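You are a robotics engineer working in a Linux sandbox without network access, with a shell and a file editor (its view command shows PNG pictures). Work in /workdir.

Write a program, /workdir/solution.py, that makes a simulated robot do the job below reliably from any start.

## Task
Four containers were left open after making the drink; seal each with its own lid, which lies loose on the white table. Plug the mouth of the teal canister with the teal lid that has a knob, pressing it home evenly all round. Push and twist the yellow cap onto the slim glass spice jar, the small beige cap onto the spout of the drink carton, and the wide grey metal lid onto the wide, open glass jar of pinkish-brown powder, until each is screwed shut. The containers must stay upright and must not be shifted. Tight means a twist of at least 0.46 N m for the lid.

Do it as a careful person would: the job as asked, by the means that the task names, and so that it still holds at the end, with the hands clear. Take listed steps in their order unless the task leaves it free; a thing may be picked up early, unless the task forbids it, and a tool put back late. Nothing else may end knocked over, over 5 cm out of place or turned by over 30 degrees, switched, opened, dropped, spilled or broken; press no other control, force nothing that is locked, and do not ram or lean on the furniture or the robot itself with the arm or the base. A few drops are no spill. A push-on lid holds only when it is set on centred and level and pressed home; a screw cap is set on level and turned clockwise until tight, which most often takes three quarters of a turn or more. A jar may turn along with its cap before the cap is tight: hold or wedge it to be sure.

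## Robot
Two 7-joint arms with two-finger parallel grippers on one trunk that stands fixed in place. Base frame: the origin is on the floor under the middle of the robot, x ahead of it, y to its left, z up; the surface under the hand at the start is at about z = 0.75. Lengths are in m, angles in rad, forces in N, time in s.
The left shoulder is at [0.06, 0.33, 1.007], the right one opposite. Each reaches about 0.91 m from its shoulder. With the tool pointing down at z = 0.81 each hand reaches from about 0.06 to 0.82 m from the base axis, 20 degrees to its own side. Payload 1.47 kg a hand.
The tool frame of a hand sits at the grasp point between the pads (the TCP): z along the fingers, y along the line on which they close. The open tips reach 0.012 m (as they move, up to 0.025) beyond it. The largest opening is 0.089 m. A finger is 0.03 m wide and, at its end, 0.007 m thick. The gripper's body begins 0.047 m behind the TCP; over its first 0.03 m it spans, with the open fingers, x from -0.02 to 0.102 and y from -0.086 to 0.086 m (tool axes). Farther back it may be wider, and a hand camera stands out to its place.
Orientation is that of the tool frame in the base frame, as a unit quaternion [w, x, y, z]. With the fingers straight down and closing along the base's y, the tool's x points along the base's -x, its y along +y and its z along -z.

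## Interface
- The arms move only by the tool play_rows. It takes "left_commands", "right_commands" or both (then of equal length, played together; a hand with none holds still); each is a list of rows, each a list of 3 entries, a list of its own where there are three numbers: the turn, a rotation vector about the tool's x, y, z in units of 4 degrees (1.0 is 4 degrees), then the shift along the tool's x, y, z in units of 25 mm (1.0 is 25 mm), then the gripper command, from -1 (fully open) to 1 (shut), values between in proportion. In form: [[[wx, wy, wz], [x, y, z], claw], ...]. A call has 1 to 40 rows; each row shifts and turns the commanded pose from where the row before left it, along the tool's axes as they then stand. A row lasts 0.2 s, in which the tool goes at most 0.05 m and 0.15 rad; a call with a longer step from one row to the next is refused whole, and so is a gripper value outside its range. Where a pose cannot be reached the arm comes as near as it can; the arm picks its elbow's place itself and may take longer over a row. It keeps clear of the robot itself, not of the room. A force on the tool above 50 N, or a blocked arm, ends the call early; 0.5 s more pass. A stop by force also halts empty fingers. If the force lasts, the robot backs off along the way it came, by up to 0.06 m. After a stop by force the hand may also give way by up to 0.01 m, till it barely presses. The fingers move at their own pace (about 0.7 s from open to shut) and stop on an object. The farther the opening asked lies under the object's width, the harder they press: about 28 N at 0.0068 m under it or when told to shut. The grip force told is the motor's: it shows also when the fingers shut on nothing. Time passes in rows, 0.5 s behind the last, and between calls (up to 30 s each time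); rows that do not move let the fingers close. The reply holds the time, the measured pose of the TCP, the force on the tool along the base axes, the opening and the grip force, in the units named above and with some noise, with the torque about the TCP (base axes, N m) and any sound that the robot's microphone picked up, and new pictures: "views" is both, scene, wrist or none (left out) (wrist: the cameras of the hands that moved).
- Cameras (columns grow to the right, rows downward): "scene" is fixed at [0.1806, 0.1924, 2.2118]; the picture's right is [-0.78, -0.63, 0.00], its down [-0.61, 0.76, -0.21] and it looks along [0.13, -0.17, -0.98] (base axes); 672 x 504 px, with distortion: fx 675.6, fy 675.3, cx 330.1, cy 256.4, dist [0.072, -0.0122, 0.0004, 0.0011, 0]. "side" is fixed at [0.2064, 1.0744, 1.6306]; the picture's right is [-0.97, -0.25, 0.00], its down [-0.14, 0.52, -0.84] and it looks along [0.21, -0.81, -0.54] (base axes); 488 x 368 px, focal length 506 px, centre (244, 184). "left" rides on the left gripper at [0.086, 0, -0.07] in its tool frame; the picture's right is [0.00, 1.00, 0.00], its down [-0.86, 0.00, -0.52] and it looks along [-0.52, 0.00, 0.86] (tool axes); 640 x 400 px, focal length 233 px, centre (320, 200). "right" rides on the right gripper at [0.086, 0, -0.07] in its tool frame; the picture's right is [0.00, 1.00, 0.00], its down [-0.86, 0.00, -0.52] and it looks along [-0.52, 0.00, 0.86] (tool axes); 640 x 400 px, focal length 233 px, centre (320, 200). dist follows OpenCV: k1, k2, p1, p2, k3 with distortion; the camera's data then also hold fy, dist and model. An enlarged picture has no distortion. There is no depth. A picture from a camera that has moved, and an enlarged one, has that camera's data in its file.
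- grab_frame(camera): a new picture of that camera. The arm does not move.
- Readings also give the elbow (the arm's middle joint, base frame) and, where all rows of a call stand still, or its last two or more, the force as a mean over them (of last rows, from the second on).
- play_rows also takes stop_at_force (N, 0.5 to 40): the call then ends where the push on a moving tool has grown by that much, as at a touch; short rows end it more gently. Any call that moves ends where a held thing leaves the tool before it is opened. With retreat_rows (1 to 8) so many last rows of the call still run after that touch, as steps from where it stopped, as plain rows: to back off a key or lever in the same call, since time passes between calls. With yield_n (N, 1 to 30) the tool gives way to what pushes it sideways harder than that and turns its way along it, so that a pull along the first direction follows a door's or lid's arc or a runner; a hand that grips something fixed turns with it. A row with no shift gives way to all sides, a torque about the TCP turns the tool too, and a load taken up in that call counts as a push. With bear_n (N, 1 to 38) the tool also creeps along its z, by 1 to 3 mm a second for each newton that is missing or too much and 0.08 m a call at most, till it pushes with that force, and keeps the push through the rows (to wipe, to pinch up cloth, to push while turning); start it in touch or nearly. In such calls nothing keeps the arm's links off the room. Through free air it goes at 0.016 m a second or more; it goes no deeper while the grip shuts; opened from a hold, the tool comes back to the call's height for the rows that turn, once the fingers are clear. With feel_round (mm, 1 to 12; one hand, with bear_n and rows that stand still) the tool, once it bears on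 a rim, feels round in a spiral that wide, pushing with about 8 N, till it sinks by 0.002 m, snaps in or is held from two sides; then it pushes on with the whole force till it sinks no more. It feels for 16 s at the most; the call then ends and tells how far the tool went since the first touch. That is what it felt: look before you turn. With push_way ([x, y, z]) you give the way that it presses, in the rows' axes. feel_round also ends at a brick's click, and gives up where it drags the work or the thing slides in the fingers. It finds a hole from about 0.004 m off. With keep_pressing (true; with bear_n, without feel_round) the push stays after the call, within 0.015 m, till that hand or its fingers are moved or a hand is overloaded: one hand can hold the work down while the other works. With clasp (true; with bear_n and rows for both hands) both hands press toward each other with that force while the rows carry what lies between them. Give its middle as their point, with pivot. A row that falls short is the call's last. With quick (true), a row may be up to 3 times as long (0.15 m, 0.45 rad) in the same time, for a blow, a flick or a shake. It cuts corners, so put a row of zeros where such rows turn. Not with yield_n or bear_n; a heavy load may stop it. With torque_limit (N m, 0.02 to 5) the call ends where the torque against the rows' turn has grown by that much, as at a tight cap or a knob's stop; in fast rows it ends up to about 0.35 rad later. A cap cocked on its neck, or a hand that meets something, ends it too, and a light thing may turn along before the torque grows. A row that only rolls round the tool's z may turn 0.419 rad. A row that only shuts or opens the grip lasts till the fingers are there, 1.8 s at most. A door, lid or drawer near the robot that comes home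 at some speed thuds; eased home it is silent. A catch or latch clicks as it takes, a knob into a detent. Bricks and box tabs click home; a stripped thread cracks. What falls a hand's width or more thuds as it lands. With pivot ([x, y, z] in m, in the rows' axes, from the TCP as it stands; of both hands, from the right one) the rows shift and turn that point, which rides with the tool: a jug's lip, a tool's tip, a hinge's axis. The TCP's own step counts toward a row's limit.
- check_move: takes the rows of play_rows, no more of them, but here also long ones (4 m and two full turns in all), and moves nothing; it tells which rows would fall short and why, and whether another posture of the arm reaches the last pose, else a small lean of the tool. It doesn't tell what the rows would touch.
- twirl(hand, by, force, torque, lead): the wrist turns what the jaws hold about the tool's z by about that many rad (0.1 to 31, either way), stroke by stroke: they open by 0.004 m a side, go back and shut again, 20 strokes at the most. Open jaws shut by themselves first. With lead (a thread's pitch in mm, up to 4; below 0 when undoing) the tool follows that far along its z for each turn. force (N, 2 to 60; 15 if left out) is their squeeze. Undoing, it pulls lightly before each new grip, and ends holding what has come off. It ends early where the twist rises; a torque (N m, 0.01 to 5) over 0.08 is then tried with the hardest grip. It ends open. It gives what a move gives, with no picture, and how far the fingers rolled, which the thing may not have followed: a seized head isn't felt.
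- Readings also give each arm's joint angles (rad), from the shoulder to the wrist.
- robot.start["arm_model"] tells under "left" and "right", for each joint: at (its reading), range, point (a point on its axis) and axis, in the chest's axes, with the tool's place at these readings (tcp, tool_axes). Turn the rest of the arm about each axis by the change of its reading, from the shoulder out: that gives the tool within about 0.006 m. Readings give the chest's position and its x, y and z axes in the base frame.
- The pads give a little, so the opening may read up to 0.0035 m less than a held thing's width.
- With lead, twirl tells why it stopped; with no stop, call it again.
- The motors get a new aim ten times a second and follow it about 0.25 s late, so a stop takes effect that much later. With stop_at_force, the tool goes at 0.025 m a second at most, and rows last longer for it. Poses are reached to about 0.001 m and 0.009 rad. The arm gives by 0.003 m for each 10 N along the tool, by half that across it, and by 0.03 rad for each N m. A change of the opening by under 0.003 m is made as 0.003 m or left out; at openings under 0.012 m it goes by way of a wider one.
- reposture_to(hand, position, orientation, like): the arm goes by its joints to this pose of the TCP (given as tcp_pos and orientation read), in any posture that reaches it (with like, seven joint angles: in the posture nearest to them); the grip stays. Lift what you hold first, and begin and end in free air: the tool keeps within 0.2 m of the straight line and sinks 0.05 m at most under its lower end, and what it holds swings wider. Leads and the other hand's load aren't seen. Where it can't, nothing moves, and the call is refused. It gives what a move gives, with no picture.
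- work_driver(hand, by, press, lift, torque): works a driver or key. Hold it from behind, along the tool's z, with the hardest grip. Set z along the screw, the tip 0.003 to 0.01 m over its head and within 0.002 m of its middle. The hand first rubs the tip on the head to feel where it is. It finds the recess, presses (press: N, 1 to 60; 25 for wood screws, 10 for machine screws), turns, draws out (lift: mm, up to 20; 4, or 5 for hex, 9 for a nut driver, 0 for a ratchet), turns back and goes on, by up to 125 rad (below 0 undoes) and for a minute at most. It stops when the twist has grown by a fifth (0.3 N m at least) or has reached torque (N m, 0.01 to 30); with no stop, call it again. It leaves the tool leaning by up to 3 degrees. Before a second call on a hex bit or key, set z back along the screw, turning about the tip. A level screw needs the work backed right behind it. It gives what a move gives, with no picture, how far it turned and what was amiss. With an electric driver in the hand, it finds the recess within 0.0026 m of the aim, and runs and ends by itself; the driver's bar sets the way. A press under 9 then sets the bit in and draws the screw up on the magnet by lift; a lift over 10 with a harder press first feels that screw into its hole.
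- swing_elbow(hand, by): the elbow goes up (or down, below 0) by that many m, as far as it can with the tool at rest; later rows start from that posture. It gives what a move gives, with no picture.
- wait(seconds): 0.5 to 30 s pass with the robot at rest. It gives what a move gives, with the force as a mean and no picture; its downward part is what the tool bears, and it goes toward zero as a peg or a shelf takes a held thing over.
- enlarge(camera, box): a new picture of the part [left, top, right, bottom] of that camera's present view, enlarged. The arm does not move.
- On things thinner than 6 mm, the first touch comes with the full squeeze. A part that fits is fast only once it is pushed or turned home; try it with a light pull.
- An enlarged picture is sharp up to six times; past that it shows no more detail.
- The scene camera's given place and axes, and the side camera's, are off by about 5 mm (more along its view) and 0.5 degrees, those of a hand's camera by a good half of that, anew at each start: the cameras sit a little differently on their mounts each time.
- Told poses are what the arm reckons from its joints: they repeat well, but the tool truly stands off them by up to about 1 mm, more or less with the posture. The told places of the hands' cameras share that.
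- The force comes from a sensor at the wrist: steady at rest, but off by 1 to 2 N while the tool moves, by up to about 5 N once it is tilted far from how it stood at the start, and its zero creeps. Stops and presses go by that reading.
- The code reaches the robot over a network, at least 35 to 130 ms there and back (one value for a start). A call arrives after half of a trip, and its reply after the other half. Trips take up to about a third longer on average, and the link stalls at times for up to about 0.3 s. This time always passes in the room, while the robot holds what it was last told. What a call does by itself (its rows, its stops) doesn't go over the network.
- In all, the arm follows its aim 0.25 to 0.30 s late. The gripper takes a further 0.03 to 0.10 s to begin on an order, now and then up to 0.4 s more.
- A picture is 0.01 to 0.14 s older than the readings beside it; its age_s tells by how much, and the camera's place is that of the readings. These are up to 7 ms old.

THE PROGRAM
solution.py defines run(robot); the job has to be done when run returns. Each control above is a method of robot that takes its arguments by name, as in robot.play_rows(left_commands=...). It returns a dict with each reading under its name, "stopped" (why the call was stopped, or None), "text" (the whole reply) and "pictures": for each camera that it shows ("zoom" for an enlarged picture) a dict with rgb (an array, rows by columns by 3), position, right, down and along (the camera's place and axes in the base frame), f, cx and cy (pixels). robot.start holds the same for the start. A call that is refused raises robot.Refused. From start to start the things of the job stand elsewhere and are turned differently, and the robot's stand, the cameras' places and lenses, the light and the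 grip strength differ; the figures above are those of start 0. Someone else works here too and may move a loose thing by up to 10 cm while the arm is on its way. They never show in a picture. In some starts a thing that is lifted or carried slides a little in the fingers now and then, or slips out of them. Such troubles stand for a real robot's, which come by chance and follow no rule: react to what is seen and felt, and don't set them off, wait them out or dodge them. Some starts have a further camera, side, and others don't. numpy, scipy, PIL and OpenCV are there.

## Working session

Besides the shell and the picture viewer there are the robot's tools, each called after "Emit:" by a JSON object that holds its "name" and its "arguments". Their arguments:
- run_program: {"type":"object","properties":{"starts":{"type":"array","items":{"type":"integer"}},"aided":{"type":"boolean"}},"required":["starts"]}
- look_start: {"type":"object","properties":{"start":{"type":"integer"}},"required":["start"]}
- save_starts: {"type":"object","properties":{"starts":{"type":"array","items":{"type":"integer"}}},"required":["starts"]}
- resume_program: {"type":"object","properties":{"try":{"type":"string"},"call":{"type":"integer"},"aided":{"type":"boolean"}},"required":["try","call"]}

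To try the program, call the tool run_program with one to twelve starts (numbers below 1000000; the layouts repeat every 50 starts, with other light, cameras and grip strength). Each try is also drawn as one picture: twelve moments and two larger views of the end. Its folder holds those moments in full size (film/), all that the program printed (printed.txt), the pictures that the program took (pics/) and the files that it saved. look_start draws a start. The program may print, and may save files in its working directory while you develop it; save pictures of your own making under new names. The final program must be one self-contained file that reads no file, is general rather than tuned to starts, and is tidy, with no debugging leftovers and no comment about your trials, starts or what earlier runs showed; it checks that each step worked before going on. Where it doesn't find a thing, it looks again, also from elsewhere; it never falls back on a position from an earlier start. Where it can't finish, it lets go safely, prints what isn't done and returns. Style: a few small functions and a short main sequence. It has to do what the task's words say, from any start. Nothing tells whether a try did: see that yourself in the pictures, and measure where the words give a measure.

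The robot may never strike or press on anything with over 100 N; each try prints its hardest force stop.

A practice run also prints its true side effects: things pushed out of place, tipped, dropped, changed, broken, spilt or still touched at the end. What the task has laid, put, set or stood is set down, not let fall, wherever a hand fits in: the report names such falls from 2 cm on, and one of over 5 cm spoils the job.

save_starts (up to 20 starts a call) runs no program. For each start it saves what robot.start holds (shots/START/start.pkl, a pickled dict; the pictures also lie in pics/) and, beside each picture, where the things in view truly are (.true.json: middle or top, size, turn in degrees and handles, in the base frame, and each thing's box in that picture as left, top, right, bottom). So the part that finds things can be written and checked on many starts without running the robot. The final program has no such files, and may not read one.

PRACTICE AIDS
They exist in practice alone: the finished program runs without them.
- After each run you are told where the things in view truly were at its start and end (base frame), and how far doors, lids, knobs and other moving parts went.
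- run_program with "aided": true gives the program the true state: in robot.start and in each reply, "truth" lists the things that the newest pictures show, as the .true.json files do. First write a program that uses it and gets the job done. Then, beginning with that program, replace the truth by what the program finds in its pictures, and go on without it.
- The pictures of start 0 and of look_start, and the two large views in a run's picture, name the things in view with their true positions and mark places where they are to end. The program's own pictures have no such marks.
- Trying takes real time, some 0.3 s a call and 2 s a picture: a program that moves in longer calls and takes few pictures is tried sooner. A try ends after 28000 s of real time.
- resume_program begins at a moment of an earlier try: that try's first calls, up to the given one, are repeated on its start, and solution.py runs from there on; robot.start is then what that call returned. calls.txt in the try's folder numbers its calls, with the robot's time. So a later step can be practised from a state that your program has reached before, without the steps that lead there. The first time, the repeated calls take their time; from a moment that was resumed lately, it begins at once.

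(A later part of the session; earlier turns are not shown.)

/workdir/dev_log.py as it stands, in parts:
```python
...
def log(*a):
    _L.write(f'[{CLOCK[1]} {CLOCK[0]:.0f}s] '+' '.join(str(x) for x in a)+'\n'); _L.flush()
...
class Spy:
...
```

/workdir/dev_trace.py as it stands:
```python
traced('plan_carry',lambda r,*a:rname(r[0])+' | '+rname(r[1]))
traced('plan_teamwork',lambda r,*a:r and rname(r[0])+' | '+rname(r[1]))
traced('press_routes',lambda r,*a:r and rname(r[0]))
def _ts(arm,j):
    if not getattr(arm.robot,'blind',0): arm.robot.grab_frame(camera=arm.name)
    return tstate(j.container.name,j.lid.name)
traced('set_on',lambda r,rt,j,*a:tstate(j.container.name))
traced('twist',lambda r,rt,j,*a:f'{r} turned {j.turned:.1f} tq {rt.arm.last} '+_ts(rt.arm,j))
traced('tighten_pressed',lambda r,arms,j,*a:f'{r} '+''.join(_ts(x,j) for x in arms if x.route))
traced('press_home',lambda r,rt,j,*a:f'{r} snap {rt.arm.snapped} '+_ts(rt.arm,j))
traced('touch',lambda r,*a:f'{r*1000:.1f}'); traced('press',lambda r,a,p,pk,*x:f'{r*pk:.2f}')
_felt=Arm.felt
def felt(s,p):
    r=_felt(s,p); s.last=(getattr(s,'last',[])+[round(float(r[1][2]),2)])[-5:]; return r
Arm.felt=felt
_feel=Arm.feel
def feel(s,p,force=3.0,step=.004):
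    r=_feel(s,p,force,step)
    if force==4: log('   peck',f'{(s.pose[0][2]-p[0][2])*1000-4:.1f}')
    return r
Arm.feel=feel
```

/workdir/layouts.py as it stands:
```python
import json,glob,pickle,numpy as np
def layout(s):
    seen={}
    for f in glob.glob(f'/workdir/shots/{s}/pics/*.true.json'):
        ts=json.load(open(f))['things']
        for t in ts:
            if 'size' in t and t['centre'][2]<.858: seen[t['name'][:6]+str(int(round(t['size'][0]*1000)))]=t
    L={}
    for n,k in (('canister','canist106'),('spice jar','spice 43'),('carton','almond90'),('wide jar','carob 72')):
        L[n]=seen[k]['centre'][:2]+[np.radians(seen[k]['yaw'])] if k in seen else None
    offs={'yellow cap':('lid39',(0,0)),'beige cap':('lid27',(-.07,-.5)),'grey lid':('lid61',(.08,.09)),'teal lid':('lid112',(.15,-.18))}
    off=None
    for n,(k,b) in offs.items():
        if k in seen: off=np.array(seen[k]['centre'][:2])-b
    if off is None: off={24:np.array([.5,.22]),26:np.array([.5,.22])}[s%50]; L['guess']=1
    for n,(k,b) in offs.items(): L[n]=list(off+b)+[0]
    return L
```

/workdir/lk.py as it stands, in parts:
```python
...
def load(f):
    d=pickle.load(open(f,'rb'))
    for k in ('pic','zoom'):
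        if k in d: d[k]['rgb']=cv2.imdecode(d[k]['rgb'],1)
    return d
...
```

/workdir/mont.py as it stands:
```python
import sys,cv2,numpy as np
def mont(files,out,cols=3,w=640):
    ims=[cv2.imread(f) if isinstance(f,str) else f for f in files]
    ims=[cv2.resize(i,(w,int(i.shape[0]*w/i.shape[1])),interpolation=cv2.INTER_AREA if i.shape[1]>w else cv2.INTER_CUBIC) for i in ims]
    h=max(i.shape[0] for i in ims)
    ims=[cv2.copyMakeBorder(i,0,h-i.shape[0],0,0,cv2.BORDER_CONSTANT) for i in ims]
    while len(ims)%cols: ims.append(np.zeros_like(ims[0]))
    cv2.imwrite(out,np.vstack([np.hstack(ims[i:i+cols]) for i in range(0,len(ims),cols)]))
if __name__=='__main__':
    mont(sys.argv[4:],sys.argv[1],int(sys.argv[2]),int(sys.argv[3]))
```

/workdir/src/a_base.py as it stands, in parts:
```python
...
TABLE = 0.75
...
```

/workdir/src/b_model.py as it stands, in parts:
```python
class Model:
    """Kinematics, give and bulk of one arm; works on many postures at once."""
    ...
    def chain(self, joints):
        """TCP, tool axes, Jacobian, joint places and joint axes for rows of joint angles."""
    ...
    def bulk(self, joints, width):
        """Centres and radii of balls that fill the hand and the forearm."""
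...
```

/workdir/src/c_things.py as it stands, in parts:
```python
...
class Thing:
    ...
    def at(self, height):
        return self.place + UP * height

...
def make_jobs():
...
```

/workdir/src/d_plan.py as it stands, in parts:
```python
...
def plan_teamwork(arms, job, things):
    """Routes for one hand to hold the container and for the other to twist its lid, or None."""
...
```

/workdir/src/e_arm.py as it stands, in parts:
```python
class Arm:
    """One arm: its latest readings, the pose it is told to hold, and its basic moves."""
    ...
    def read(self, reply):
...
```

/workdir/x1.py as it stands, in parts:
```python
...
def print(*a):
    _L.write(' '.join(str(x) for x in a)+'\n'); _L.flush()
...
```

Emit:
{"name": "run_program", "arguments": {"starts": [22,10,13,29,0,4,12,30,26,24,65,59], "aided": true}}

```text
start 22: the program ran to its end; ended at 598 s after 427 calls; force stops 0; side effects: none; picture: runs/036_start22/film.png
truly, at the start (base frame, m): canister middle [0.31, -0.125, 0.817], turned -158.0 degrees; spice jar middle [0.315, 0.109, 0.8], turned 175.0 degrees; almond drink carton middle [0.423, -0.417, 0.851], turned 174.0 degrees; carob jar middle [0.858, 0.183, 0.801], turned 54.0 degrees; lid middle [0.47, 0.22, 0.759], turned -90.0 degrees; lid middle [0.4, -0.28, 0.755], turned -90.0 degrees
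truly, at the end (base frame, m): canister middle [0.31, -0.125, 0.817], turned -158.0 degrees; spice jar middle [0.318, 0.107, 0.8], turned 113.0 degrees; almond drink carton middle [0.422, -0.416, 0.851], turned 174.0 degrees; carob jar middle [0.861, 0.181, 0.801], turned -6.0 degrees; lid middle [0.422, -0.416, 0.951], turned 160.0 degrees; lid middle [0.31, -0.125, 0.894], turned -82.0 degrees
truly, parts that move: syrup bottle flip lid turns from 0 (shut) to 150 (open) degrees: -0 at the start, -0 to -0 on the way, -0 at the end; kitchen scale tare button slides from 0 (shut) to 2 (open) mm: -0 at the start, -0 to -0 on the way, -0 at the end

start 10: the program ran to its end; ended at 547 s after 403 calls; force stops 0; side effects: none; picture: runs/036_start10/film.png
truly, at the start (base frame, m): canister middle [0.378, -0.023, 0.817], turned -150.0 degrees; spice jar middle [0.528, 0.149, 0.8], turned -8.0 degrees; almond drink carton middle [0.352, -0.326, 0.851], turned -177.0 degrees; carob jar middle [0.69, 0.325, 0.801], turned 180.0 degrees; lid middle [0.519, 0.22, 0.759], turned -90.0 degrees; lid middle [0.449, -0.28, 0.755], turned -90.0 degrees; lid middle [0.599, 0.31, 0.757], turned -90.0 degrees
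truly, at the end (base frame, m): canister middle [0.378, -0.023, 0.817], turned -150.0 degrees; spice jar middle [0.527, 0.148, 0.8], turned -14.0 degrees; almond drink carton middle [0.351, -0.324, 0.851], turned -180.0 degrees; carob jar middle [0.689, 0.329, 0.801], turned 134.0 degrees; lid middle [0.351, -0.324, 0.951], turned -119.0 degrees
truly, parts that move: kitchen scale tare button slides from 0 (shut) to 2 (open) mm: -0 at the start, -0 to -0 on the way, -0 at the end

start 13: the program ran to its end; ended at 697 s after 498 calls; force stops 0; side effects: none; picture: runs/036_start13/film.png
truly, at the start (base frame, m): canister middle [0.492, -0.129, 0.817], turned 121.0 degrees; spice jar middle [0.477, 0.118, 0.8], turned -101.0 degrees; almond drink carton middle [0.726, -0.273, 0.851], turned -25.0 degrees; carob jar middle [0.75, 0.271, 0.801], turned -102.0 degrees; lid middle [0.468, -0.33, 0.755], turned -90.0 degrees
truly, at the end (base frame, m): canister middle [0.492, -0.129, 0.817], turned 121.0 degrees; spice jar middle [0.479, 0.114, 0.8], turned -124.0 degrees; almond drink carton middle [0.725, -0.275, 0.851], turned -25.0 degrees; carob jar middle [0.748, 0.269, 0.801], turned -152.0 degrees
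truly, parts that move: syrup bottle flip lid turns from 0 (shut) to 150 (open) degrees: -0 at the start, -0 to -0 on the way, -0 at the end; kitchen scale tare button slides from 0 (shut) to 2 (open) mm: -0 at the start, -0 to -0 on the way, -0 at the end

start 29: the program ran to its end; ended at 742 s after 492 calls; force stops 0; side effects: none; picture: runs/036_start29/film.png
truly, at the start (base frame, m): canister middle [0.333, 0.112, 0.817], turned 154.0 degrees; spice jar middle [0.773, 0.198, 0.8], turned 106.0 degrees; almond drink carton middle [0.366, -0.032, 0.851], turned -142.0 degrees; carob jar middle [0.933, 0.316, 0.801], turned 1.0 degrees; lid middle [0.537, 0.27, 0.759], turned -90.0 degrees
truly, at the end (base frame, m): canister middle [0.333, 0.112, 0.817], turned 154.0 degrees; spice jar middle [0.768, 0.199, 0.8], turned 15.0 degrees; almond drink carton middle [0.365, -0.033, 0.851], turned -142.0 degrees; carob jar middle [0.934, 0.317, 0.801], turned -94.0 degrees
truly, parts that move: syrup bottle flip lid turns from 0 (shut) to 150 (open) degrees: -0 at the start, -0 to -0 on the way, -0 at the end; kitchen scale tare button slides from 0 (shut) to 2 (open) mm: -0 at the start, -0 to -0 on the way, -0 at the end

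start 0: the program ran to its end; ended at 576 s after 415 calls; force stops 0; side effects: none; picture: runs/036_start0/film.png
truly, at the start (base frame, m): canister middle [0.563, -0.198, 0.817], turned -97.0 degrees; spice jar middle [0.28, 0.123, 0.8], turned 157.0 degrees; almond drink carton middle [0.264, -0.053, 0.851], turned -117.0 degrees; carob jar middle [0.785, 0.1, 0.801], turned -1.0 degrees; lid middle [0.345, -0.28, 0.755], turned -90.0 degrees; lid middle [0.415, 0.22, 0.759], turned -90.0 degrees
truly, at the end (base frame, m): canister middle [0.563, -0.199, 0.817], turned -97.0 degrees; spice jar middle [0.277, 0.124, 0.8], turned 104.0 degrees; almond drink carton middle [0.264, -0.054, 0.851], turned -117.0 degrees; carob jar middle [0.784, 0.098, 0.801], turned -31.0 degrees
truly, parts that move: syrup bottle flip lid turns from 0 (shut) to 150 (open) degrees: -0 at the start, -0 to -0 on the way, -0 at the end; kitchen scale tare button slides from 0 (shut) to 2 (open) mm: -0 at the start, -0 to -0 on the way, -0 at the end

start 4: the program ran to its end; ended at 604 s after 436 calls; force stops 0; side effects: none; picture: runs/036_start4/film.png
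truly, at the start (base frame, m): canister middle [0.276, -0.153, 0.817], turned 52.0 degrees; spice jar middle [0.546, -0.009, 0.8], turned -5.0 degrees; almond drink carton middle [0.267, -0.412, 0.851], turned -62.0 degrees; carob jar middle [0.842, 0.022, 0.801], turned -77.0 degrees; lid middle [0.45, 0.063, 0.759], turned -90.0 degrees; lid middle [0.53, 0.153, 0.757], turned -90.0 degrees; kitchen scale tare button middle [0.522, 0.241, 0.769], slid to -0.0 (shut 0.0, open 0.002); lid middle [0.6, -0.117, 0.772], turned -90.0 degrees; kitchen scale middle [0.605, 0.3, 0.759], turned -87.0 degrees
truly, at the end (base frame, m): canister middle [0.276, -0.153, 0.817], turned 52.0 degrees; spice jar middle [0.541, -0.008, 0.8], turned -44.0 degrees; almond drink carton middle [0.267, -0.412, 0.851], turned -62.0 degrees; carob jar middle [0.843, 0.025, 0.801], turned -101.0 degrees; lid middle [0.267, -0.412, 0.951], turned -1.0 degrees; lid middle [0.276, -0.153, 0.894], turned -70.0 degrees
truly, parts that move: kitchen scale tare button slides from 0 (shut) to 2 (open) mm: -0 at the start, -0 to -0 on the way, -0 at the end; syrup bottle flip lid turns from 0 (shut) to 150 (open) degrees: -0 at the start, -0 to -0 on the way, -0 at the end

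start 12: the program ran to its end; ended at 752 s after 526 calls; force stops 0; side effects: none; picture: runs/036_start12/film.png
truly, at the start (base frame, m): canister middle [0.435, -0.016, 0.817], turned -130.0 degrees; spice jar middle [0.643, -0.049, 0.8], turned 13.0 degrees; almond drink carton middle [0.739, -0.122, 0.851], turned -12.0 degrees; carob jar middle [0.904, 0.248, 0.801], turned 152.0 degrees; lid middle [0.48, -0.236, 0.755], turned -90.0 degrees; lid middle [0.55, 0.264, 0.759], turned -90.0 degrees
truly, at the end (base frame, m): canister middle [0.435, -0.016, 0.817], turned -129.0 degrees; spice jar middle [0.645, -0.051, 0.8], turned -79.0 degrees; almond drink carton middle [0.738, -0.123, 0.851], turned -13.0 degrees; carob jar middle [0.894, 0.241, 0.801], turned 69.0 degrees
truly, parts that move: kitchen scale tare button slides from 0 (shut) to 2 (open) mm: -0 at the start, -0 to -0 on the way, -0 at the end; syrup bottle flip lid turns from 0 (shut) to 150 (open) degrees: -0 at the start, -0 to -0 on the way, -0 at the end

start 30: the program ran to its end; ended at 729 s after 573 calls; force stops 0; side effects: none; picture: runs/036_start30/film.png
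truly, at the start (base frame, m): canister middle [0.389, -0.119, 0.817], turned 150.0 degrees; spice jar middle [0.371, 0.31, 0.8], turned -149.0 degrees; almond drink carton middle [0.455, -0.365, 0.851], turned -70.0 degrees; carob jar middle [0.747, 0.332, 0.801], turned 88.0 degrees; lid middle [0.399, -0.23, 0.755], turned -90.0 degrees; lid middle [0.469, 0.27, 0.759], turned -90.0 degrees; coaster middle [0.564, -0.335, 0.753], turned -78.0 degrees; lid middle [0.619, 0.09, 0.772], turned -90.0 degrees
truly, at the end (base frame, m): canister middle [0.389, -0.119, 0.817], turned 150.0 degrees; spice jar middle [0.37, 0.314, 0.8], turned 120.0 degrees; almond drink carton middle [0.455, -0.365, 0.851], turned -71.0 degrees; carob jar middle [0.743, 0.335, 0.801], turned 13.0 degrees; lid middle [0.455, -0.365, 0.951], turned -171.0 degrees; lid middle [0.37, 0.314, 0.845], turned 61.0 degrees
truly, parts that move: syrup bottle flip lid turns from 0 (shut) to 150 (open) degrees: -0 at the start, -0 to -0 on the way, -0 at the end; kitchen scale tare button slides from 0 (shut) to 2 (open) mm: -0 at the start, -0 to -0 on the way, -0 at the end

start 26: the program ran to its end; ended at 642 s after 424 calls; force stops 0; side effects: none; picture: runs/036_start26/film.png
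truly, at the start (base frame, m): canister middle [0.463, 0.017, 0.817], turned -55.0 degrees; spice jar middle [0.729, 0.208, 0.8], turned -137.0 degrees; almond drink carton middle [0.389, -0.264, 0.851], turned 6.0 degrees; carob jar middle [0.786, 0.343, 0.801], turned -66.0 degrees
truly, at the end (base frame, m): canister middle [0.463, 0.017, 0.817], turned -55.0 degrees; spice jar middle [0.727, 0.21, 0.8], turned 178.0 degrees; almond drink carton middle [0.389, -0.264, 0.851], turned 5.0 degrees; carob jar middle [0.787, 0.343, 0.801], turned -142.0 degrees; lid middle [0.389, -0.264, 0.951], turned -61.0 degrees
truly, parts that move: kitchen scale tare button slides from 0 (shut) to 2 (open) mm: -0 at the start, -0 to -0 on the way, -0 at the end; syrup bottle flip lid turns from 0 (shut) to 150 (open) degrees: -0 at the start, -0 to -0 on the way, -0 at the end

start 24: the program ran to its end; ended at 651 s after 468 calls; force stops 0; side effects: none; picture: runs/036_start24/film.png
truly, at the start (base frame, m): canister middle [0.476, 0.016, 0.817], turned -23.0 degrees; spice jar middle [0.408, 0.165, 0.8], turned -40.0 degrees; almond drink carton middle [0.403, -0.245, 0.851], turned -69.0 degrees; carob jar middle [0.849, 0.196, 0.801], turned -95.0 degrees
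truly, at the end (base frame, m): canister middle [0.476, 0.016, 0.817], turned -23.0 degrees; spice jar middle [0.408, 0.162, 0.8], turned -131.0 degrees; almond drink carton middle [0.404, -0.246, 0.851], turned -76.0 degrees; carob jar middle [0.846, 0.201, 0.801], turned 146.0 degrees; lid middle [0.404, -0.246, 0.951], turned 144.0 degrees
truly, parts that move: kitchen scale tare button slides from 0 (shut) to 2 (open) mm: -0 at the start, -0 to -0 on the way, -0 at the end; syrup bottle flip lid turns from 0 (shut) to 150 (open) degrees: -0 at the start, -0 to -0 on the way, -0 at the end

start 65: the program ran to its end; ended at 580 s after 413 calls; force stops 0; side effects: none; picture: runs/036_start65/film.png
truly, at the start (base frame, m): canister middle [0.376, -0.03, 0.817], turned 179.0 degrees; spice jar middle [0.847, 0.168, 0.8], turned 129.0 degrees; almond drink carton middle [0.447, -0.372, 0.851], turned -77.0 degrees; carob jar middle [0.728, 0.155, 0.801], turned -92.0 degrees; lid middle [0.514, -0.28, 0.755], turned -90.0 degrees
truly, at the end (base frame, m): canister middle [0.376, -0.03, 0.817], turned 179.0 degrees; spice jar middle [0.852, 0.171, 0.8], turned 86.0 degrees; almond drink carton middle [0.448, -0.371, 0.851], turned -77.0 degrees; carob jar middle [0.733, 0.155, 0.801], turned -133.0 degrees; lid middle [0.448, -0.371, 0.951], turned -170.0 degrees
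truly, parts that move: syrup bottle flip lid turns from 0 (shut) to 150 (open) degrees: -0 at the start, -0 to -0 on the way, -0 at the end; kitchen scale tare button slides from 0 (shut) to 2 (open) mm: -0 at the start, -0 to -0 on the way, -0 at the end

start 59: the program ran to its end; ended at 590 s after 397 calls; force stops 0; side effects: none; picture: runs/036_start59/film.png
truly, at the start (base frame, m): canister middle [0.478, -0.133, 0.817], turned 120.0 degrees; spice jar middle [0.83, 0.232, 0.8], turned -39.0 degrees; almond drink carton middle [0.801, -0.284, 0.851], turned -33.0 degrees; carob jar middle [0.8, 0.119, 0.801], turned 40.0 degrees; lid middle [0.569, -0.33, 0.755], turned -90.0 degrees
truly, at the end (base frame, m): canister middle [0.478, -0.133, 0.817], turned 120.0 degrees; spice jar middle [0.832, 0.233, 0.8], turned -109.0 degrees; almond drink carton middle [0.8, -0.284, 0.851], turned -51.0 degrees; carob jar middle [0.794, 0.119, 0.801], turned 5.0 degrees
truly, parts that move: kitchen scale tare button slides from 0 (shut) to 2 (open) mm: -0 at the start, -0 to -0 on the way, -0 at the end; syrup bottle flip lid turns from 0 (shut) to 150 (open) degrees: -0 at the start, -0 to -0 on the way, -0 at the end
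```

```bash
cd /workdir
cat > sm.py <<'E'
import sys,glob,re
for d in sorted(glob.glob(f'/workdir/runs/{sys.argv[1]}_*')):
    out=d.split('_')[-1]+': '; pk=0
    for l in open(d+'/log.txt'):
        l=re.sub(r'^\[\d+ \d+s\] *','',l.strip())
        if l.startswith('peck'): pk+=1
        elif l.startswith('set_on'): out+=f'pk{pk} '; pk=0
        elif l.startswith('twist'):
            m=re.match(r'twist (\w+) turned (\S+) tq \[(.*)\]',l); r=re.search(r'rel (\d+)',l); out+=f"tw{m[1][0]}{m[2]}:{m[3].split(', ')[-1]}@{r[1] if r else '?'} "
        elif l.startswith('press '): out+='p'+l.split()[1]+' '
        elif l.startswith('tighten_pressed'): r=re.search(r'rel (\d+)',l); out+=f"@{r[1] if r else '?'} "
        elif l.startswith('JOB'): out+=('OK' if 'True' in l else 'FAIL')+' | '
        elif l.startswith(('TROUBLE','REFUSED','Trace')) or ('TEXT' in l and 'snap' not in l): out+='\n     '+l[:150]+'\n     '
    print(out)
E
python sm.py 036
```

```text
start0: pk1 
     TEXT: play_rows ['heard: pop']
     p-0.04 OK | pk1 twT5.0:0.08] spic [281 124 800] y114 t0 yell [281 124 845@78 
     REFUSED reposture_to it found no way there; nothing moved
     
     REFUSED reposture_to it found no way there; nothing moved
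     
     TROUBLE the right arm finds no way spic [281 124 800] y114 t0 yell [281 124 845] y-168 t0 rel 78.0
     twT5.6:0.66] spic [278 124 800] y105 t0 yell [278 124 845@59 OK | pk1 twT4.4:0.15] cart [264 -54 851] y-117 t0 beig [264 -54 951@307 twT4.9:0.6] cart [264 -54 852] y-117 t0 beig [264 -54 951@287 OK | pk1 twT4.5:0.13] wide [784  97 801] y-10 t0 grey [784  97 849@36 p0.40 p0.57 @24 OK | 
start10: pk1 p0.01 OK | pk1 twT4.4:0.08] spic [527 149 800] y-14 t0 yell [527 149 845@277 twT4.7:0.58] spic [527 148 800] y-14 t0 yell [527 148 845@263 OK | 
     REFUSED reposture_to it found no way there; nothing moved
     pk1 twT4.6:0.2] cart [ 351 -325  851] y-179 t0 beig [ 351 -325  951@74 twT5.1:0.54] cart [ 350 -324  852] y-180 t0 beig [ 350 -324  951@61 OK | pk1 twT4.7:0.15] wide [687 326 801] y154 t0 grey [687 326 849@5 p0.31 p0.35 @354 OK | 
start12: pk1 p0.04 OK | pk1 twF5.9:0.02] spic [643 -49 800] y-79 t0 yell [643 -49 845@124 twT6.1:0.57] spic [644 -49 800] y-79 t0 yell [644 -49 845@111 OK | pk1 twT4.5:0.13] cart [ 740 -123  851] y-13 t0 beig [ 740 -123  951@78 
     TROUBLE the hand met something on its way down to the beige cap cart [ 740 -123  852] y-13 t0 beig [ 740 -123  951] y64 t0 rel 77.0
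     
     TROUBLE the hand met something on its way down to the beige cap cart [ 739 -122  852] y-13 t0 beig [ 739 -122  951] y64 t0 rel 77.0
     
     TROUBLE the hand met something on its way down to the beige cap cart [ 739 -123  852] y-13 t0 beig [ 739 -123  951] y64 t0 rel 77.0
     pk4 twT5.1:0.13] wide [901 246 801] y108 t0 grey [901 246 849@232 p0.42 p0.33 p0.42 @222 OK | 
start13: pk1 p-0.01 OK | pk8 twT4.6:0.08] spic [475 117 800] y-123 t0 yell [475 117 845@138 
     REFUSED reposture_to it found no way there; nothing moved
     
     REFUSED reposture_to it found no way there; nothing moved
     
     TROUBLE the right arm finds no way spic [476 116 800] y-123 t0 yell [476 116 845] y15 t0 rel 138.0
     
     REFUSED reposture_to it found no way there; nothing moved
     
     REFUSED reposture_to it found no way there; nothing moved
     
     TROUBLE the right arm finds no way spic [477 115 800] y-123 t0 yell [477 115 845] y15 t0 rel 138.0
     twT4.9:0.56] spic [479 115 800] y-124 t0 yell [479 115 845@125 OK | pk1 twT4.4:0.12] cart [ 726 -273  851] y-25 t0 beig [ 726 -273  951@186 twT5.4:0.59] cart [ 725 -275  852] y-25 t0 beig [ 725 -274  951@164 OK | pk1 twT4.8:0.16] wide [748 270 801] y-132 t0 grey [748 270 849@166 p0.53 p0.38 @155 OK | 
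start22: pk1 p0.04 OK | pk1 twT5.4:0.08] spic [318 106 800] y112 t0 yell [318 106 845@222 
     REFUSED reposture_to it found no way there; nothing moved
     
     REFUSED reposture_to it found no way there; nothing moved
     
     TROUBLE the right arm finds no way spic [318 106 800] y112 t0 yell [318 106 845] y-26 t0 rel 222.0
     twT5.6:0.58] spic [318 107 800] y113 t0 yell [318 107 845@208 OK | pk1 twT4.5:0.19] cart [ 423 -417  851] y174 t0 beig [ 423 -417  951@3 twT4.9:0.54] cart [ 423 -417  852] y174 t0 beig [ 423 -417  951@346 OK | pk1 twT5.0:0.15] wide [860 178 801] y14 t0 grey [860 178 849@81 p0.45 p0.41 @69 OK | 
start24: pk1 
     TEXT: play_rows ['heard: pop']
     p-0.01 OK | pk1 twF5.9:0.04] spic [408 164 800] y-132 t0 yell [408 164 845@127 
     REFUSED reposture_to it found no way there; nothing moved
     
     REFUSED reposture_to it found no way there; nothing moved
     
     TROUBLE the right arm finds no way spic [408 164 800] y-132 t0 yell [408 164 845] y-6 t0 rel 126.0
     twT6.1:0.59] spic [408 164 800] y-132 t0 yell [408 164 845@113 OK | pk1 twT4.6:0.13] cart [ 404 -246  851] y-75 t0 beig [ 404 -246  951@237 twT5.2:0.55] cart [ 404 -246  852] y-75 t0 beig [ 405 -246  951@219 OK | pk1 twF5.8:0.1] wide [844 196 801] y-177 t0 grey [844 196 849@138 p0.30 p0.31 p0.34 @129 FAIL | 
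start26: pk1 p0.04 OK | pk1 twT4.7:0.09] spic [729 211 800] y-169 t0 yell [729 211 845@188 p0.15 p0.18 p0.21 @180 FAIL | pk1 twT4.2:0.15] cart [ 389 -265  851] y5 t0 beig [ 389 -265  951@294 
     TROUBLE the hand met something on its way down to the carton cart [ 390 -265  850] y6 t1 beig [ 391 -265  950] y-60 t1 rel 294.0
     
     TROUBLE the hand met something on its way down to the carton cart [ 390 -265  851] y5 t1 beig [ 391 -264  951] y-61 t1 rel 294.0
     
     TROUBLE the hand met something on its way down to the carton cart [ 390 -264  851] y5 t0 beig [ 391 -264  951] y-61 t0 rel 294.0
     pk1 twT5.0:0.17] wide [785 341 801] y-107 t0 grey [785 341 849@121 p0.47 p0.32 p0.42 @110 OK | 
start29: pk1 p-0.02 OK | pk6 twF5.9:0.0] spic [769 198 800] y15 t0 yell [769 198 845@293 twT6.1:0.53] spic [769 198 800] y15 t0 yell [769 198 845@283 OK | pk1 twT4.4:0.16] cart [366 -33 851] y-142 t0 beig [366 -33 951@331 twT4.9:0.58] cart [366 -32 852] y-142 t0 beig [366 -32 951@310 OK | 
     REFUSED reposture_to it found no way there; nothing moved
     
     REFUSED reposture_to it found no way there; nothing moved
     
     TROUBLE the left arm finds no way wide [933 316 801] y1 t0 grey [616 361 758] y-95 t0 rel 264.0
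     pk1 twF5.8:-0.07] wide [933 317 801] y-86 t0 grey [933 317 849@64 p0.24 p0.44 @57 OK | 
start30: pk1 p0.00 OK | pk1 twF5.9:0.04] spic [370 315 800] y120 t0 yell [370 315 845@314 twT6.1:0.57] spic [371 314 800] y120 t0 yell [371 314 845@301 OK | 
     TROUBLE the beige cap does not go onto the carton cart [ 455 -365  851] y-70 t0 beig [ 398 -231  756] y-90 t0 rel 340.0
     pk32 twT4.5:0.16] cart [ 454 -366  851] y-71 t0 beig [ 454 -366  951@279 twT5.0:0.58] cart [ 454 -366  852] y-71 t0 beig [ 454 -366  951@260 OK | pk1 twT5.2:0.15] wide [745 335 801] y35 t0 grey [745 335 849@295 p0.54 p0.47 @285 OK | 
start4: pk1 p-0.01 OK | pk1 twT4.9:0.09] spic [541  -8 800] y-44 t0 yell [541  -8 845@92 twT5.2:0.58] spic [542  -9 800] y-44 t0 yell [542  -9 845@78 OK | pk8 twT4.4:0.17] cart [ 267 -412  851] y-62 t0 beig [ 267 -412  951@82 twT4.9:0.61] cart [ 267 -412  852] y-62 t0 beig [ 267 -412  951@62 OK | pk1 twT4.6:0.19] wide [843  24 801] y-95 t0 grey [843  24 849@202 p0.25 p0.43 @192 OK | 
start59: pk1 
     TEXT: play_rows ['heard: pop']
     p0.01 OK | pk1 twT4.8:0.09] spic [829 230 800] y-71 t0 yell [829 230 845@145 p0.20 p0.17 p0.08 @138 FAIL | pk4 twT4.4:0.15] cart [ 801 -284  851] y-33 t0 beig [ 801 -284  951@44 twF5.0:0.22] cart [ 800 -284  851] y-51 t0 beig [ 800 -284  951@27 FAIL | pk1 twT4.6:0.14] wide [797 120 801] y25 t0 grey [797 120 849@354 p0.46 p0.44 @343 OK | 
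start65: pk1 p0.01 OK | pk1 twT3.6:0.25] spic [852 171 800] y87 t0 yell [852 171 846@29 p0.16 p0.16 p0.09 @5 FAIL | pk1 twT4.4:0.16] cart [ 448 -372  851] y-77 t0 beig [ 448 -372  951@287 twT4.9:0.71] cart [ 448 -371  852] y-77 t0 beig [ 448 -371  951@267 OK | pk9 twT4.6:0.2] wide [729 153 801] y-112 t0 grey [729 153 849@94 p0.31 p0.37 @84 OK | 
```

```bash
cd /workdir && for s in 0 59; do grep -n -B3 -A5 pop runs/036_start$s/log.txt | cut -c1-170; done; grep -c snap runs/036_*/log.txt | tr '\n' ' '; grep -h "press_home" runs/036_*/log.txt | cut -c1-120; for s in 0 13 22 24 29 10; do echo == $s; grep -B1 -A1 REFUSED runs/036_start$s/log.txt | grep -v '^--' | cut -c1-110; done; grep -h plan_team runs/036_start{12,26}/log.txt; grep -h -A1 -E "peck|in hand" runs/036_start30/log.txt | grep -E "peck|in hand" | sed 's/.*s\] *//; s/peck //' | tr '\n' ' '
```

```text
3-[55 52s]    TEXT: play_rows ['heard: snap']
4-[55 52s]    peck -0.6
5-[55 52s] set_on cani [ 563 -199  818] y-97 t0
6:[56 53s]    TEXT: play_rows ['heard: pop']
7-[57 54s]    TEXT: play_rows ['heard: snap']
8-[66 62s] touch 1.1
9-[71 75s] press -0.04
10-[76 81s] touch 1.0
11-[76 81s] press_home True snap True cani [ 563 -199  817] y-97 t0 teal [ 563 -199  894] y-180 t0 rel 277.0
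3-[55 51s]    TEXT: play_rows ['heard: snap']
4-[55 51s]    peck 0.2
5-[55 51s] set_on cani [ 478 -133  818] y120 t0
6:[56 52s]    TEXT: play_rows ['heard: pop']
7-[57 52s]    TEXT: play_rows ['heard: snap']
8-[66 61s] touch 1.3
9-[71 74s] press 0.01
10-[76 80s] touch 1.1
11-[76 80s] press_home True snap True cani [ 478 -133  817] y120 t0 teal [ 478 -133  894] y-80 t0 rel 160.0
runs/036_start0/log.txt:3 runs/036_start10/log.txt:2 runs/036_start12/log.txt:2 runs/036_start13/log.txt:2 runs/036_start22/log.txt:2 runs/036_start24/log.txt:3 runs/036_start26/log.txt:2 runs/036_start29/log.txt:2 runs/036_start30/log.txt:2 runs/036_start4/log.txt:2 runs/036_start59/log.txt:3 runs/036_start65/log.txt:2 [76 81s] press_home True snap True cani [ 563 -199  817] y-97 t0 teal [ 563 -199  894] y-180 t0 rel 277.0
[75 75s] press_home True snap True cani [378 -23 817] y-150 t0 teal [378 -23 894] y-109 t0 rel 41.0
[75 76s] press_home True snap True cani [435 -16 817] y-129 t0 teal [435 -16 893] y-50 t0 rel 79.0
[73 74s] press_home True snap True cani [ 492 -129  817] y121 t0 teal [ 492 -129  893] y-110 t0 rel 129.0
[76 74s] press_home True snap True cani [ 310 -125  817] y-158 t0 teal [ 310 -125  894] y-82 t0 rel 76.0
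[75 72s] press_home True snap True cani [476  16 817] y-23 t0 teal [476  16 893] y-110 t0 rel 273.0
[74 78s] press_home True snap True cani [463  17 817] y-55 t0 teal [463  17 893] y-80 t0 rel 335.0
[73 81s] press_home True snap True cani [333 112 817] y154 t0 teal [333 112 894] y-100 t0 rel 106.0
[73 71s] press_home True snap True cani [ 389 -119  817] y150 t0 teal [ 389 -119  894] y180 t0 rel 30.0
[76 79s] press_home True snap True cani [ 276 -153  817] y52 t0 teal [ 276 -153  894] y-70 t0 rel 238.0
[76 80s] press_home True snap True cani [ 478 -133  817] y120 t0 teal [ 478 -133  894] y-80 t0 rel 160.0
[75 76s] press_home True snap True cani [376 -30 817] y179 t0 teal [376 -30 894] y-81 t0 rel 100.0
== 0
[153 197s] plan_teamwork r y20 l1.4 s0.0 -0.2 | l y40 l0 s0.6 1.2
[154 197s] REFUSED reposture_to it found no way there; nothing moved
[158 202s] REFUSED reposture_to it found no way there; nothing moved
[158 202s] TROUBLE the right arm finds no way spic [281 124 800] y114 t0 yell [281 124 845] y-168 t0 rel 78.0
== 13
[181 220s] plan_teamwork l y50 l1.4 s0.0 -0.1 | r y70 l0 s0.6 1.2
[192 237s] REFUSED reposture_to it found no way there; nothing moved
[196 242s] REFUSED reposture_to it found no way there; nothing moved
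[196 242s] TROUBLE the right arm finds no way spic [476 116 800] y-123 t0 yell [476 116 845] y15 t0 rel 138.0
[212 265s] plan_teamwork l y30 l1.4 s0.0 -0.2 | r y50 l0 s0.6 1.2
[223 283s] REFUSED reposture_to it found no way there; nothing moved
[227 287s] REFUSED reposture_to it found no way there; nothing moved
[227 287s] TROUBLE the right arm finds no way spic [477 115 800] y-123 t0 yell [477 115 845] y15 t0 rel 138.0
== 22
[160 199s] plan_teamwork r y10 l1.4 s0.0 -0.1 | l y30 l0 s0.6 1.2
[161 199s] REFUSED reposture_to it found no way there; nothing moved
[165 206s] REFUSED reposture_to it found no way there; nothing moved
[165 206s] TROUBLE the right arm finds no way spic [318 106 800] y112 t0 yell [318 106 845] y-26 t0 rel 222.0
== 24
[168 205s] plan_teamwork l y10 l1.4 s0.0 -0.3 | r y30 l0 s0.6 1.2
[179 220s] REFUSED reposture_to it found no way there; nothing moved
[183 223s] REFUSED reposture_to it found no way there; nothing moved
[183 223s] TROUBLE the right arm finds no way spic [408 164 800] y-132 t0 yell [408 164 845] y-6 t0 rel 126.0
== 29
[327 462s] plan_carry l y340 l0.95 s0.0 0.7 | l y10 l0.95 s0.6 0.6
[342 480s] REFUSED reposture_to it found no way there; nothing moved
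[346 486s] REFUSED reposture_to it found no way there; nothing moved
[350 496s] TROUBLE the left arm finds no way wide [933 316 801] y1 t0 grey [616 361 758] y-95 t0 rel 264.0
== 10
[177 223s] plan_carry r y250 l0.8 s0.0 0.5 | r y130 l0.8 s1.4 1.3
[192 240s] REFUSED reposture_to it found no way there; nothing moved
[201 252s]    in hand [-0.5158 -0.6185 -0.6009] tilt 0
[171 226s] plan_teamwork r y60 l1.4 s0.0 -0.6 | l y290 l0.8 s0.6 0.9
[275 369s] plan_teamwork l y-13 l0.9 s0.0 0.5 | r y40 l0.35 s0.6 1.1
[315 425s] plan_teamwork l y-13 l0.9 s0.0 0.5 | r y40 l0.35 s0.6 1.1
[355 481s] plan_teamwork l y-13 l0.9 s0.0 0.5 | r y40 l0.35 s0.6 1.1
[150 191s] plan_teamwork None
[249 358s] plan_teamwork r y5 l0.7 s0.0 -0.2 | l y290 l0.35 s0.6 1.1
[273 396s] plan_teamwork r y5 l0.7 s0.0 -0.2 | l y290 l0.35 s0.6 1.1
[296 429s] plan_teamwork r y5 l0.7 s0.0 -0.2 | l y290 l0.35 s0.6 1.1
in hand [-0.5368 -0.0816 -0.2006] tilt 0 0.8 in hand [ 0.1939  0.0761 -0.0973] tilt 0 2.7 in hand [-0.1981 -0.5578  0.1385] tilt 0 7.4 7.4 7.5 7.4 7.6 7.3 7.2 in hand [ 0.3688 -0.1511 -0.4028] tilt 0 7.8 7.7 7.7 7.8 7.8 8.0 7.9 7.8 7.6 7.9 7.5 8.0 7.9 8.0 7.9 7.8 7.8 in hand [-0.4069  0.6727 -0.8987] tilt 0 8.5 8.5 8.5 8.4 8.2 8.4 8.4 in hand [ 0.8697 -0.8043  0.0967] tilt 0 3.5 in hand [ 0.191 -1.2   -0.097] tilt 0 3.1 
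```

```bash
cd /workdir && cat > q4.py <<'E'
import sys
exec(''.join(open(f'src/{n}.py').read() for n in ('a_base','b_model','c_things','d_plan')))
from layouts import *
np.set_printoptions(precision=2,suppress=True,linewidth=200)
class A:
    def __init__(s,st,n): s.name=n; s.model=Model(st,n); s.barred=[]
for s,k in ((13,1),(24,1),(0,1),(22,1),(32,1),(30,1),(12,2),(26,2)):
    d=glob.glob(f'runs/03[65]_start{s}/survey_01.pkl')[0]; T=pickle.load(open(d,'rb'))['truth']
    st=pickle.load(open(f'shots/{s}/start.pkl','rb')); arms=[A(st,'left'),A(st,'right')]
    jobs=make_jobs(); things=[t for j in jobs for t in (j.lid,j.container)]
    for t in things: t.place=np.r_[T[t.name]['centre'][:2],TABLE]; t.yaw=np.radians(T[t.name]['yaw'])
    for j in jobs[:k+1]: j.lid.place=j.container.at(j.seat)
    h,t=plan_teamwork(arms,jobs[k],things)
    (c,),r=h.arm.model.bulk(h.joints[:1],.06); c2,r2=t.arm.model.bulk(t.joints,.05)
    g=(np.linalg.norm(c2[:,:,None]-c,axis=3)-r2[:,None]-r)
    ph=h.arm.model.chain(h.joints[[0,-1]])[3]; pt=t.arm.model.chain(t.joints[[-1]])[3]
    print(s,h.arm.name,round(np.degrees(h.yaw)),h.lean,round(np.degrees(t.yaw)),'gap',g.min((1,2))[[0,3,7,11,13,15]]*100,np.unravel_index(g[3].argmin(),g[3].shape),'\n   H tcp',h.poses[0][0],'elbow',ph[0,3],'wrist',ph[0,4],'entry',h.poses[-1][0],'wr',ph[1,4],'\n   T entry',t.poses[-1][0],'elbow',pt[0,3],'wrist',pt[0,4],'q',t.joints[-1])
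E
python q4.py; ls runs/036_start13/film runs/036_start12/film runs/036_start26/film | tr '\n' ' '
```

```text
13 left 40 1.4 60 gap [2.23 1.85 2.84 7.47 9.39 7.51] (np.int64(1), np.int64(10)) 
   H tcp [0.47 0.11 0.8 ] elbow [0.16 0.13 1.2 ] wrist [ 0.28 -0.02  0.91] entry [0.38 0.05 1.11] wr [ 0.16 -0.06  1.2 ] 
   T entry [0.39 0.02 1.11] elbow [ 0.1  -0.28  1.3 ] wrist [ 0.34 -0.03  1.36] q [ 0.79  0.04  0.02  1.59 -0.    1.52 -0.24]
24 left 10 1.4 30 gap [ 2.23  1.85  2.84  8.97 14.08 17.86] (np.int64(1), np.int64(10)) 
   H tcp [0.4  0.16 0.8 ] elbow [-0.18  0.16  0.97] wrist [0.16 0.16 0.9 ] entry [0.29 0.14 1.11] wr [0.04 0.18 1.15] 
   T entry [0.33 0.07 1.11] elbow [ 0.09 -0.28  1.3 ] wrist [0.29 0.01 1.36] q [ 1.02  0.03 -0.04  1.6   0.    1.52  0.46]
0 right 20 1.4 40 gap [ 2.23  1.85  2.84  8.97 14.26 17.11] (np.int64(1), np.int64(10)) 
   H tcp [0.27 0.12 0.8 ] elbow [ 0.07 -0.13  1.23] wrist [0.06 0.02 0.91] entry [0.16 0.08 1.11] wr [-0.04 -0.06  1.19] 
   T entry [0.26 0.1  1.11] elbow [-0.02  0.42  1.28] wrist [0.21 0.16 1.36] q [ 0.83 -0.59  0.02  2.16  0.01  1.57  1.54]
22 right 10 1.4 30 gap [ 2.23  1.85  2.84  8.97 14.26 19.  ] (np.int64(1), np.int64(10)) 
   H tcp [0.31 0.11 0.8 ] elbow [ 0.04 -0.12  1.22] wrist [0.08 0.05 0.91] entry [0.19 0.08 1.11] wr [-0.03 -0.03  1.19] 
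   T entry [0.29 0.09 1.11] elbow [-0.    0.4   1.29] wrist [0.24 0.15 1.36] q [ 0.8  -0.49 -0.    2.09 -0.    1.54  1.33]
32 left -90 1.4 290 gap [ 2.23  1.85  2.84  8.97 14.94 21.93] (np.int64(1), np.int64(10)) 
   H tcp [0.54 0.04 0.8 ] elbow [0.3  0.33 1.18] wrist [0.51 0.28 0.91] entry [0.49 0.17 1.11] wr [0.42 0.41 1.19] 
   T entry [ 0.44 -0.01  1.11] elbow [ 0.11 -0.28  1.3 ] wrist [ 0.38 -0.06  1.36] q [ 0.94  0.08 -0.25  1.54  0.02  1.52  1.91]
30 right 80 1.25 280 gap [ 2.13  1.85  2.45 13.66 17.94 23.5 ] (np.int64(5), np.int64(10)) 
   H tcp [0.37 0.3  0.8 ] elbow [ 0.14 -0.1   1.18] wrist [0.3  0.1  0.94] entry [0.3  0.1  1.11] wr [ 0.19 -0.11  1.22] 
   T entry [0.35 0.42 1.11] elbow [-0.04  0.34  1.29] wrist [0.26 0.52 1.33] q [-0.17 -0.48 -0.41  2.13  0.38  1.67 -1.91]
12 left -12 0.9 40 gap [1.54 1.33 3.96 5.64 4.32 4.53] (np.int64(2), np.int64(9)) 
   H tcp [ 0.71 -0.12  0.93] elbow [0.26 0.19 1.18] wrist [ 0.53 -0.    1.07] entry [0.49 0.01 1.11] wr [0.29 0.12 1.24] 
   T entry [ 0.55 -0.2   1.11] elbow [ 0.07 -0.31  1.3 ] wrist [ 0.41 -0.26  1.32] q [-0.17 -0.15  0.32  1.89  0.25  1.1  -0.63]
26 right 6 0.7 290 gap [1.96 1.54 3.9  4.11 3.14 5.01] (np.int64(7), np.int64(12)) 
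   H tcp [ 0.37 -0.27  0.87] elbow [-0.07 -0.29  1.27] wrist [ 0.19 -0.21  1.05] entry [ 0.29 -0.27  1.11] wr [ 0.16 -0.22  1.33] 
   T entry [ 0.31 -0.1   1.11] elbow [0.05 0.34 1.3 ] wrist [0.24 0.04 1.32] q [ 0.99 -0.22  0.02  1.98  0.09  1.04 -0.24]
runs/036_start12/film: 00_0s.png 01_33s.png 02_58s.png 03_94s.png 04_140s.png 05_174s.png 06_245s.png 07_307s.png 08_422s.png 09_585s.png 10_649s.png 11_752s.png  runs/036_start13/film: 00_0s.png 01_23s.png 02_57s.png 03_84s.png 04_122s.png 05_158s.png 06_227s.png 07_287s.png 08_396s.png 09_493s.png 10_646s.png 11_697s.png  runs/036_start26/film: 00_0s.png 01_23s.png 02_57s.png 03_82s.png 04_104s.png 05_153s.png 06_196s.png 07_272s.png 08_345s.png 09_429s.png 10_594s.png 11_642s.png 
```

```bash
cd /workdir && ls runs/036_start24/film | tr '\n' ' '; python mont.py v/a.png 2 600 runs/036_start13/film/07_287s.png $(ls runs/036_start24/film/06*) runs/036_start12/film/08_422s.png runs/036_start26/film/09_429s.png; grep -n "TROUBLE" runs/036_start{12,26}/log.txt | cut -c1-60
```

```text
00_0s.png 01_26s.png 02_64s.png 03_88s.png 04_113s.png 05_164s.png 06_205s.png 07_287s.png 08_355s.png 09_443s.png 10_612s.png 11_651s.png runs/036_start12/log.txt:25:[296 396s] TROUBLE the hand met 
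runs/036_start12/log.txt:27:[336 453s] TROUBLE the hand met 
runs/036_start12/log.txt:29:[377 509s] TROUBLE the hand met 
runs/036_start26/log.txt:32:[258 371s] TROUBLE the hand met 
runs/036_start26/log.txt:34:[281 406s] TROUBLE the hand met 
runs/036_start26/log.txt:36:[305 442s] TROUBLE the hand met 
```

View /workdir/v/a.png

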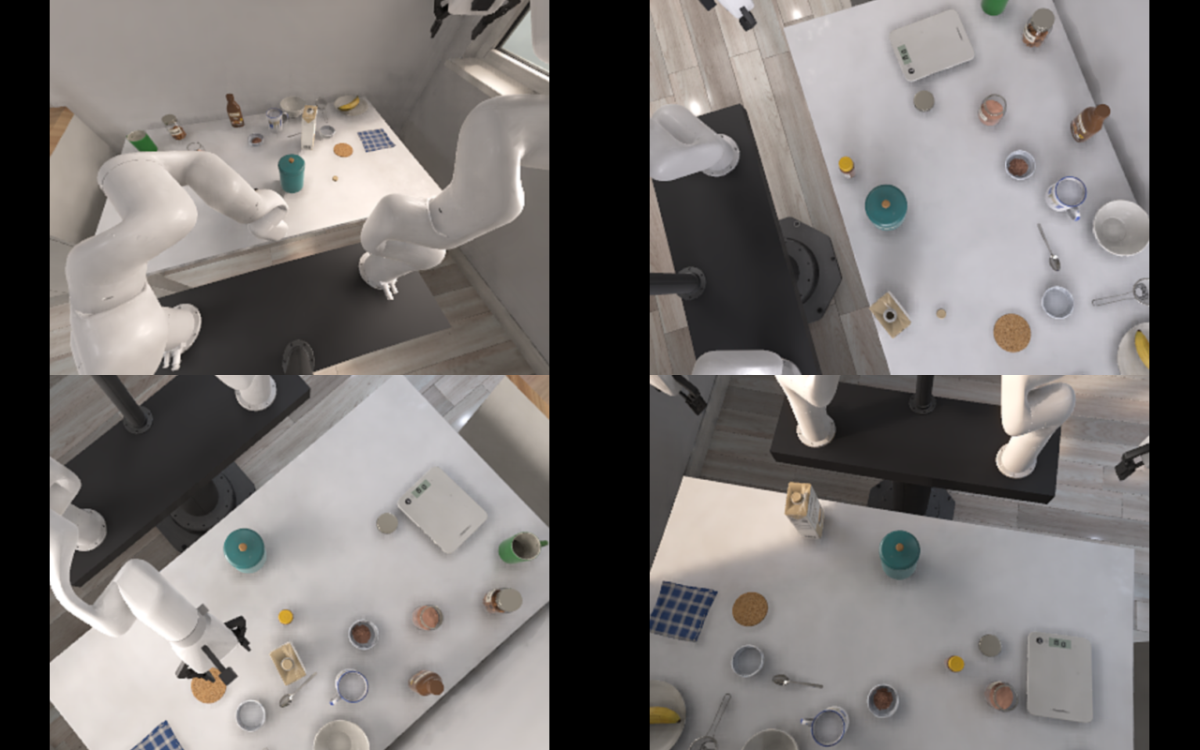

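```bash
cd /workdir && cat > dbg.sh <<'E'
cd /workdir; cat src/a_base.py src/b_model.py src/c_things.py src/d_plan.py src/e_arm.py src/g_steps.py dev_log.py dev_aided.py dev_trace.py > solution.py
cat >> solution.py <<'F'
def mk(robot):
    import pickle as P
    if 'arm_model' not in robot.start: 
        pass
    return [Arm(robot,'left'),Arm(robot,'right')]
def snap(robot,*cams):
    for c in cams:
        cv2.imwrite(f'dbg_{c}.png',robot.grab_frame(camera=c)['pictures'][c]['rgb'][...,::-1])
F
cat $1 >> solution.py
E
cat > d1.py <<'E'
def run(robot):
    robot=Spy(robot); log(robot.start['text'][:1100]); snap(robot,'left','right','scene')
E
sh dbg.sh d1.py
```

```text
(no output)
```

Emit:
{"name": "resume_program", "arguments": {"try": "036_start12", "call": 296, "aided": true}}

```text
start 12: the program ran to its end; ended at 396 s after 3 calls; force stops 0; side effects: almond carton is still touched; picture: runs/037_start12/film.png
truly, at the start (base frame, m): canister middle [0.435, -0.016, 0.817], turned -130.0 degrees; spice jar middle [0.643, -0.049, 0.8], turned 13.0 degrees; almond drink carton middle [0.739, -0.122, 0.851], turned -12.0 degrees; carob jar middle [0.904, 0.248, 0.801], turned 152.0 degrees; lid middle [0.48, -0.236, 0.755], turned -90.0 degrees; lid middle [0.55, 0.264, 0.759], turned -90.0 degrees
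truly, at the end (base frame, m): canister middle [0.435, -0.016, 0.817], turned -129.0 degrees; spice jar middle [0.645, -0.051, 0.8], turned -79.0 degrees; almond drink carton middle [0.739, -0.123, 0.852], turned -13.0 degrees; carob jar middle [0.904, 0.248, 0.801], turned 152.0 degrees; lid middle [0.739, -0.123, 0.951], turned 64.0 degrees; lid middle [0.645, -0.051, 0.845], turned 32.0 degrees; teaspoon middle [0.82, -0.156, 0.757], turned -90.0 degrees; painted mug middle [0.9, -0.054, 0.801], turned -90.0 degrees; small dish middle [0.785, -0.301, 0.763], turned -90.0 degrees; small dish middle [0.825, 0.084, 0.763], turned -90.0 degrees; coaster middle [0.645, -0.341, 0.753], turned -78.0 degrees; lid middle [0.435, -0.016, 0.893], turned -50.0 degrees; cereal bowl middle [1.005, -0.166, 0.784], turned -90.0 degrees; syrup bottle flip lid middle [1.025, 0.12, 0.921], turned to -0.0 degrees (shut 0.0, open 150.0); tea strainer middle [0.97, -0.341, 0.774], turned -4.0 degrees; syrup bottle middle [1.025, 0.12, 0.833], turned -96.0 degrees
truly, parts that move: kitchen scale tare button slides from 0 (shut) to 2 (open) mm: -0 at the start, -0 to -0 on the way, -0 at the end; syrup bottle flip lid turns from 0 (shut) to 150 (open) degrees: -0 at the start, -0 to -0 on the way, -0 at the end
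```

Emit:
{"name": "resume_program", "arguments": {"try": "036_start26", "call": 258, "aided": true}}

```text
start 26: the program ran to its end; ended at 371 s after 3 calls; force stops 0; side effects: almond carton is still touched; picture: runs/038_start26/film.png
truly, at the start (base frame, m): canister middle [0.463, 0.017, 0.817], turned -55.0 degrees; spice jar middle [0.729, 0.208, 0.8], turned -137.0 degrees; almond drink carton middle [0.389, -0.264, 0.851], turned 6.0 degrees; carob jar middle [0.786, 0.343, 0.801], turned -66.0 degrees
truly, at the end (base frame, m): canister middle [0.463, 0.017, 0.817], turned -55.0 degrees; spice jar middle [0.727, 0.21, 0.8], turned 178.0 degrees; almond drink carton middle [0.39, -0.265, 0.851], turned 6.0 degrees; carob jar middle [0.786, 0.343, 0.801], turned -66.0 degrees; lid middle [0.391, -0.265, 0.95], turned -60.0 degrees; lid middle [0.463, 0.017, 0.893], turned -80.0 degrees; coaster middle [0.674, -0.385, 0.753], turned -78.0 degrees
truly, parts that move: kitchen scale tare button slides from 0 (shut) to 2 (open) mm: -0 at the start, -0 to -0 on the way, -0 at the end; syrup bottle flip lid turns from 0 (shut) to 150 (open) degrees: -0 at the start, -0 to -0 on the way, -0 at the end
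```

```bash
cd /workdir && grep -E "tcp_pos|force|stopped|width" runs/037_start12/log.txt runs/038_start26/log.txt -h | cut -c1-200; python mont.py v/a.png 2 600 runs/037_start12/dbg_right.png runs/037_start12/dbg_left.png runs/038_start26/dbg_right.png runs/038_start26/dbg_scene.png
```

```text
left_tcp_pos: [0.714, -0.1175, 0.9298]
left_wrist_force: [-2.0, 0.4, -0.3]
left_gripper_width: 0.058
left_grip_force: 27.6
right_tcp_pos: [0.7378, -0.1234, 0.9919]
right_wrist_force: [1.6, -0.4, 0.9]
right_gripper_width: 0.0451
right_grip_force: 0.1
stopped in row 5 (right hand): the force on the tool changed by as much as was asked (hand on the other arm); the commanded pose now lies on the row's line, as far along as the tool got
left_tcp_pos: [0.2996, 0.4702, 1.1701]
left_wrist_force: [0.1, 0.1, 0.1]
left_gripper_width: 0.016
left_grip_force: 0.0
right_tcp_pos: [0.3674, -0.2678, 0.8948]
right_wrist_force: [-1.5, 1.6, 7.9]
right_gripper_width: 0.086
right_grip_force: 0.0
stopped in row 1 (right hand): the force on the tool changed by as much as was asked; the commanded pose now lies on the row's line, as far along as the tool got
```

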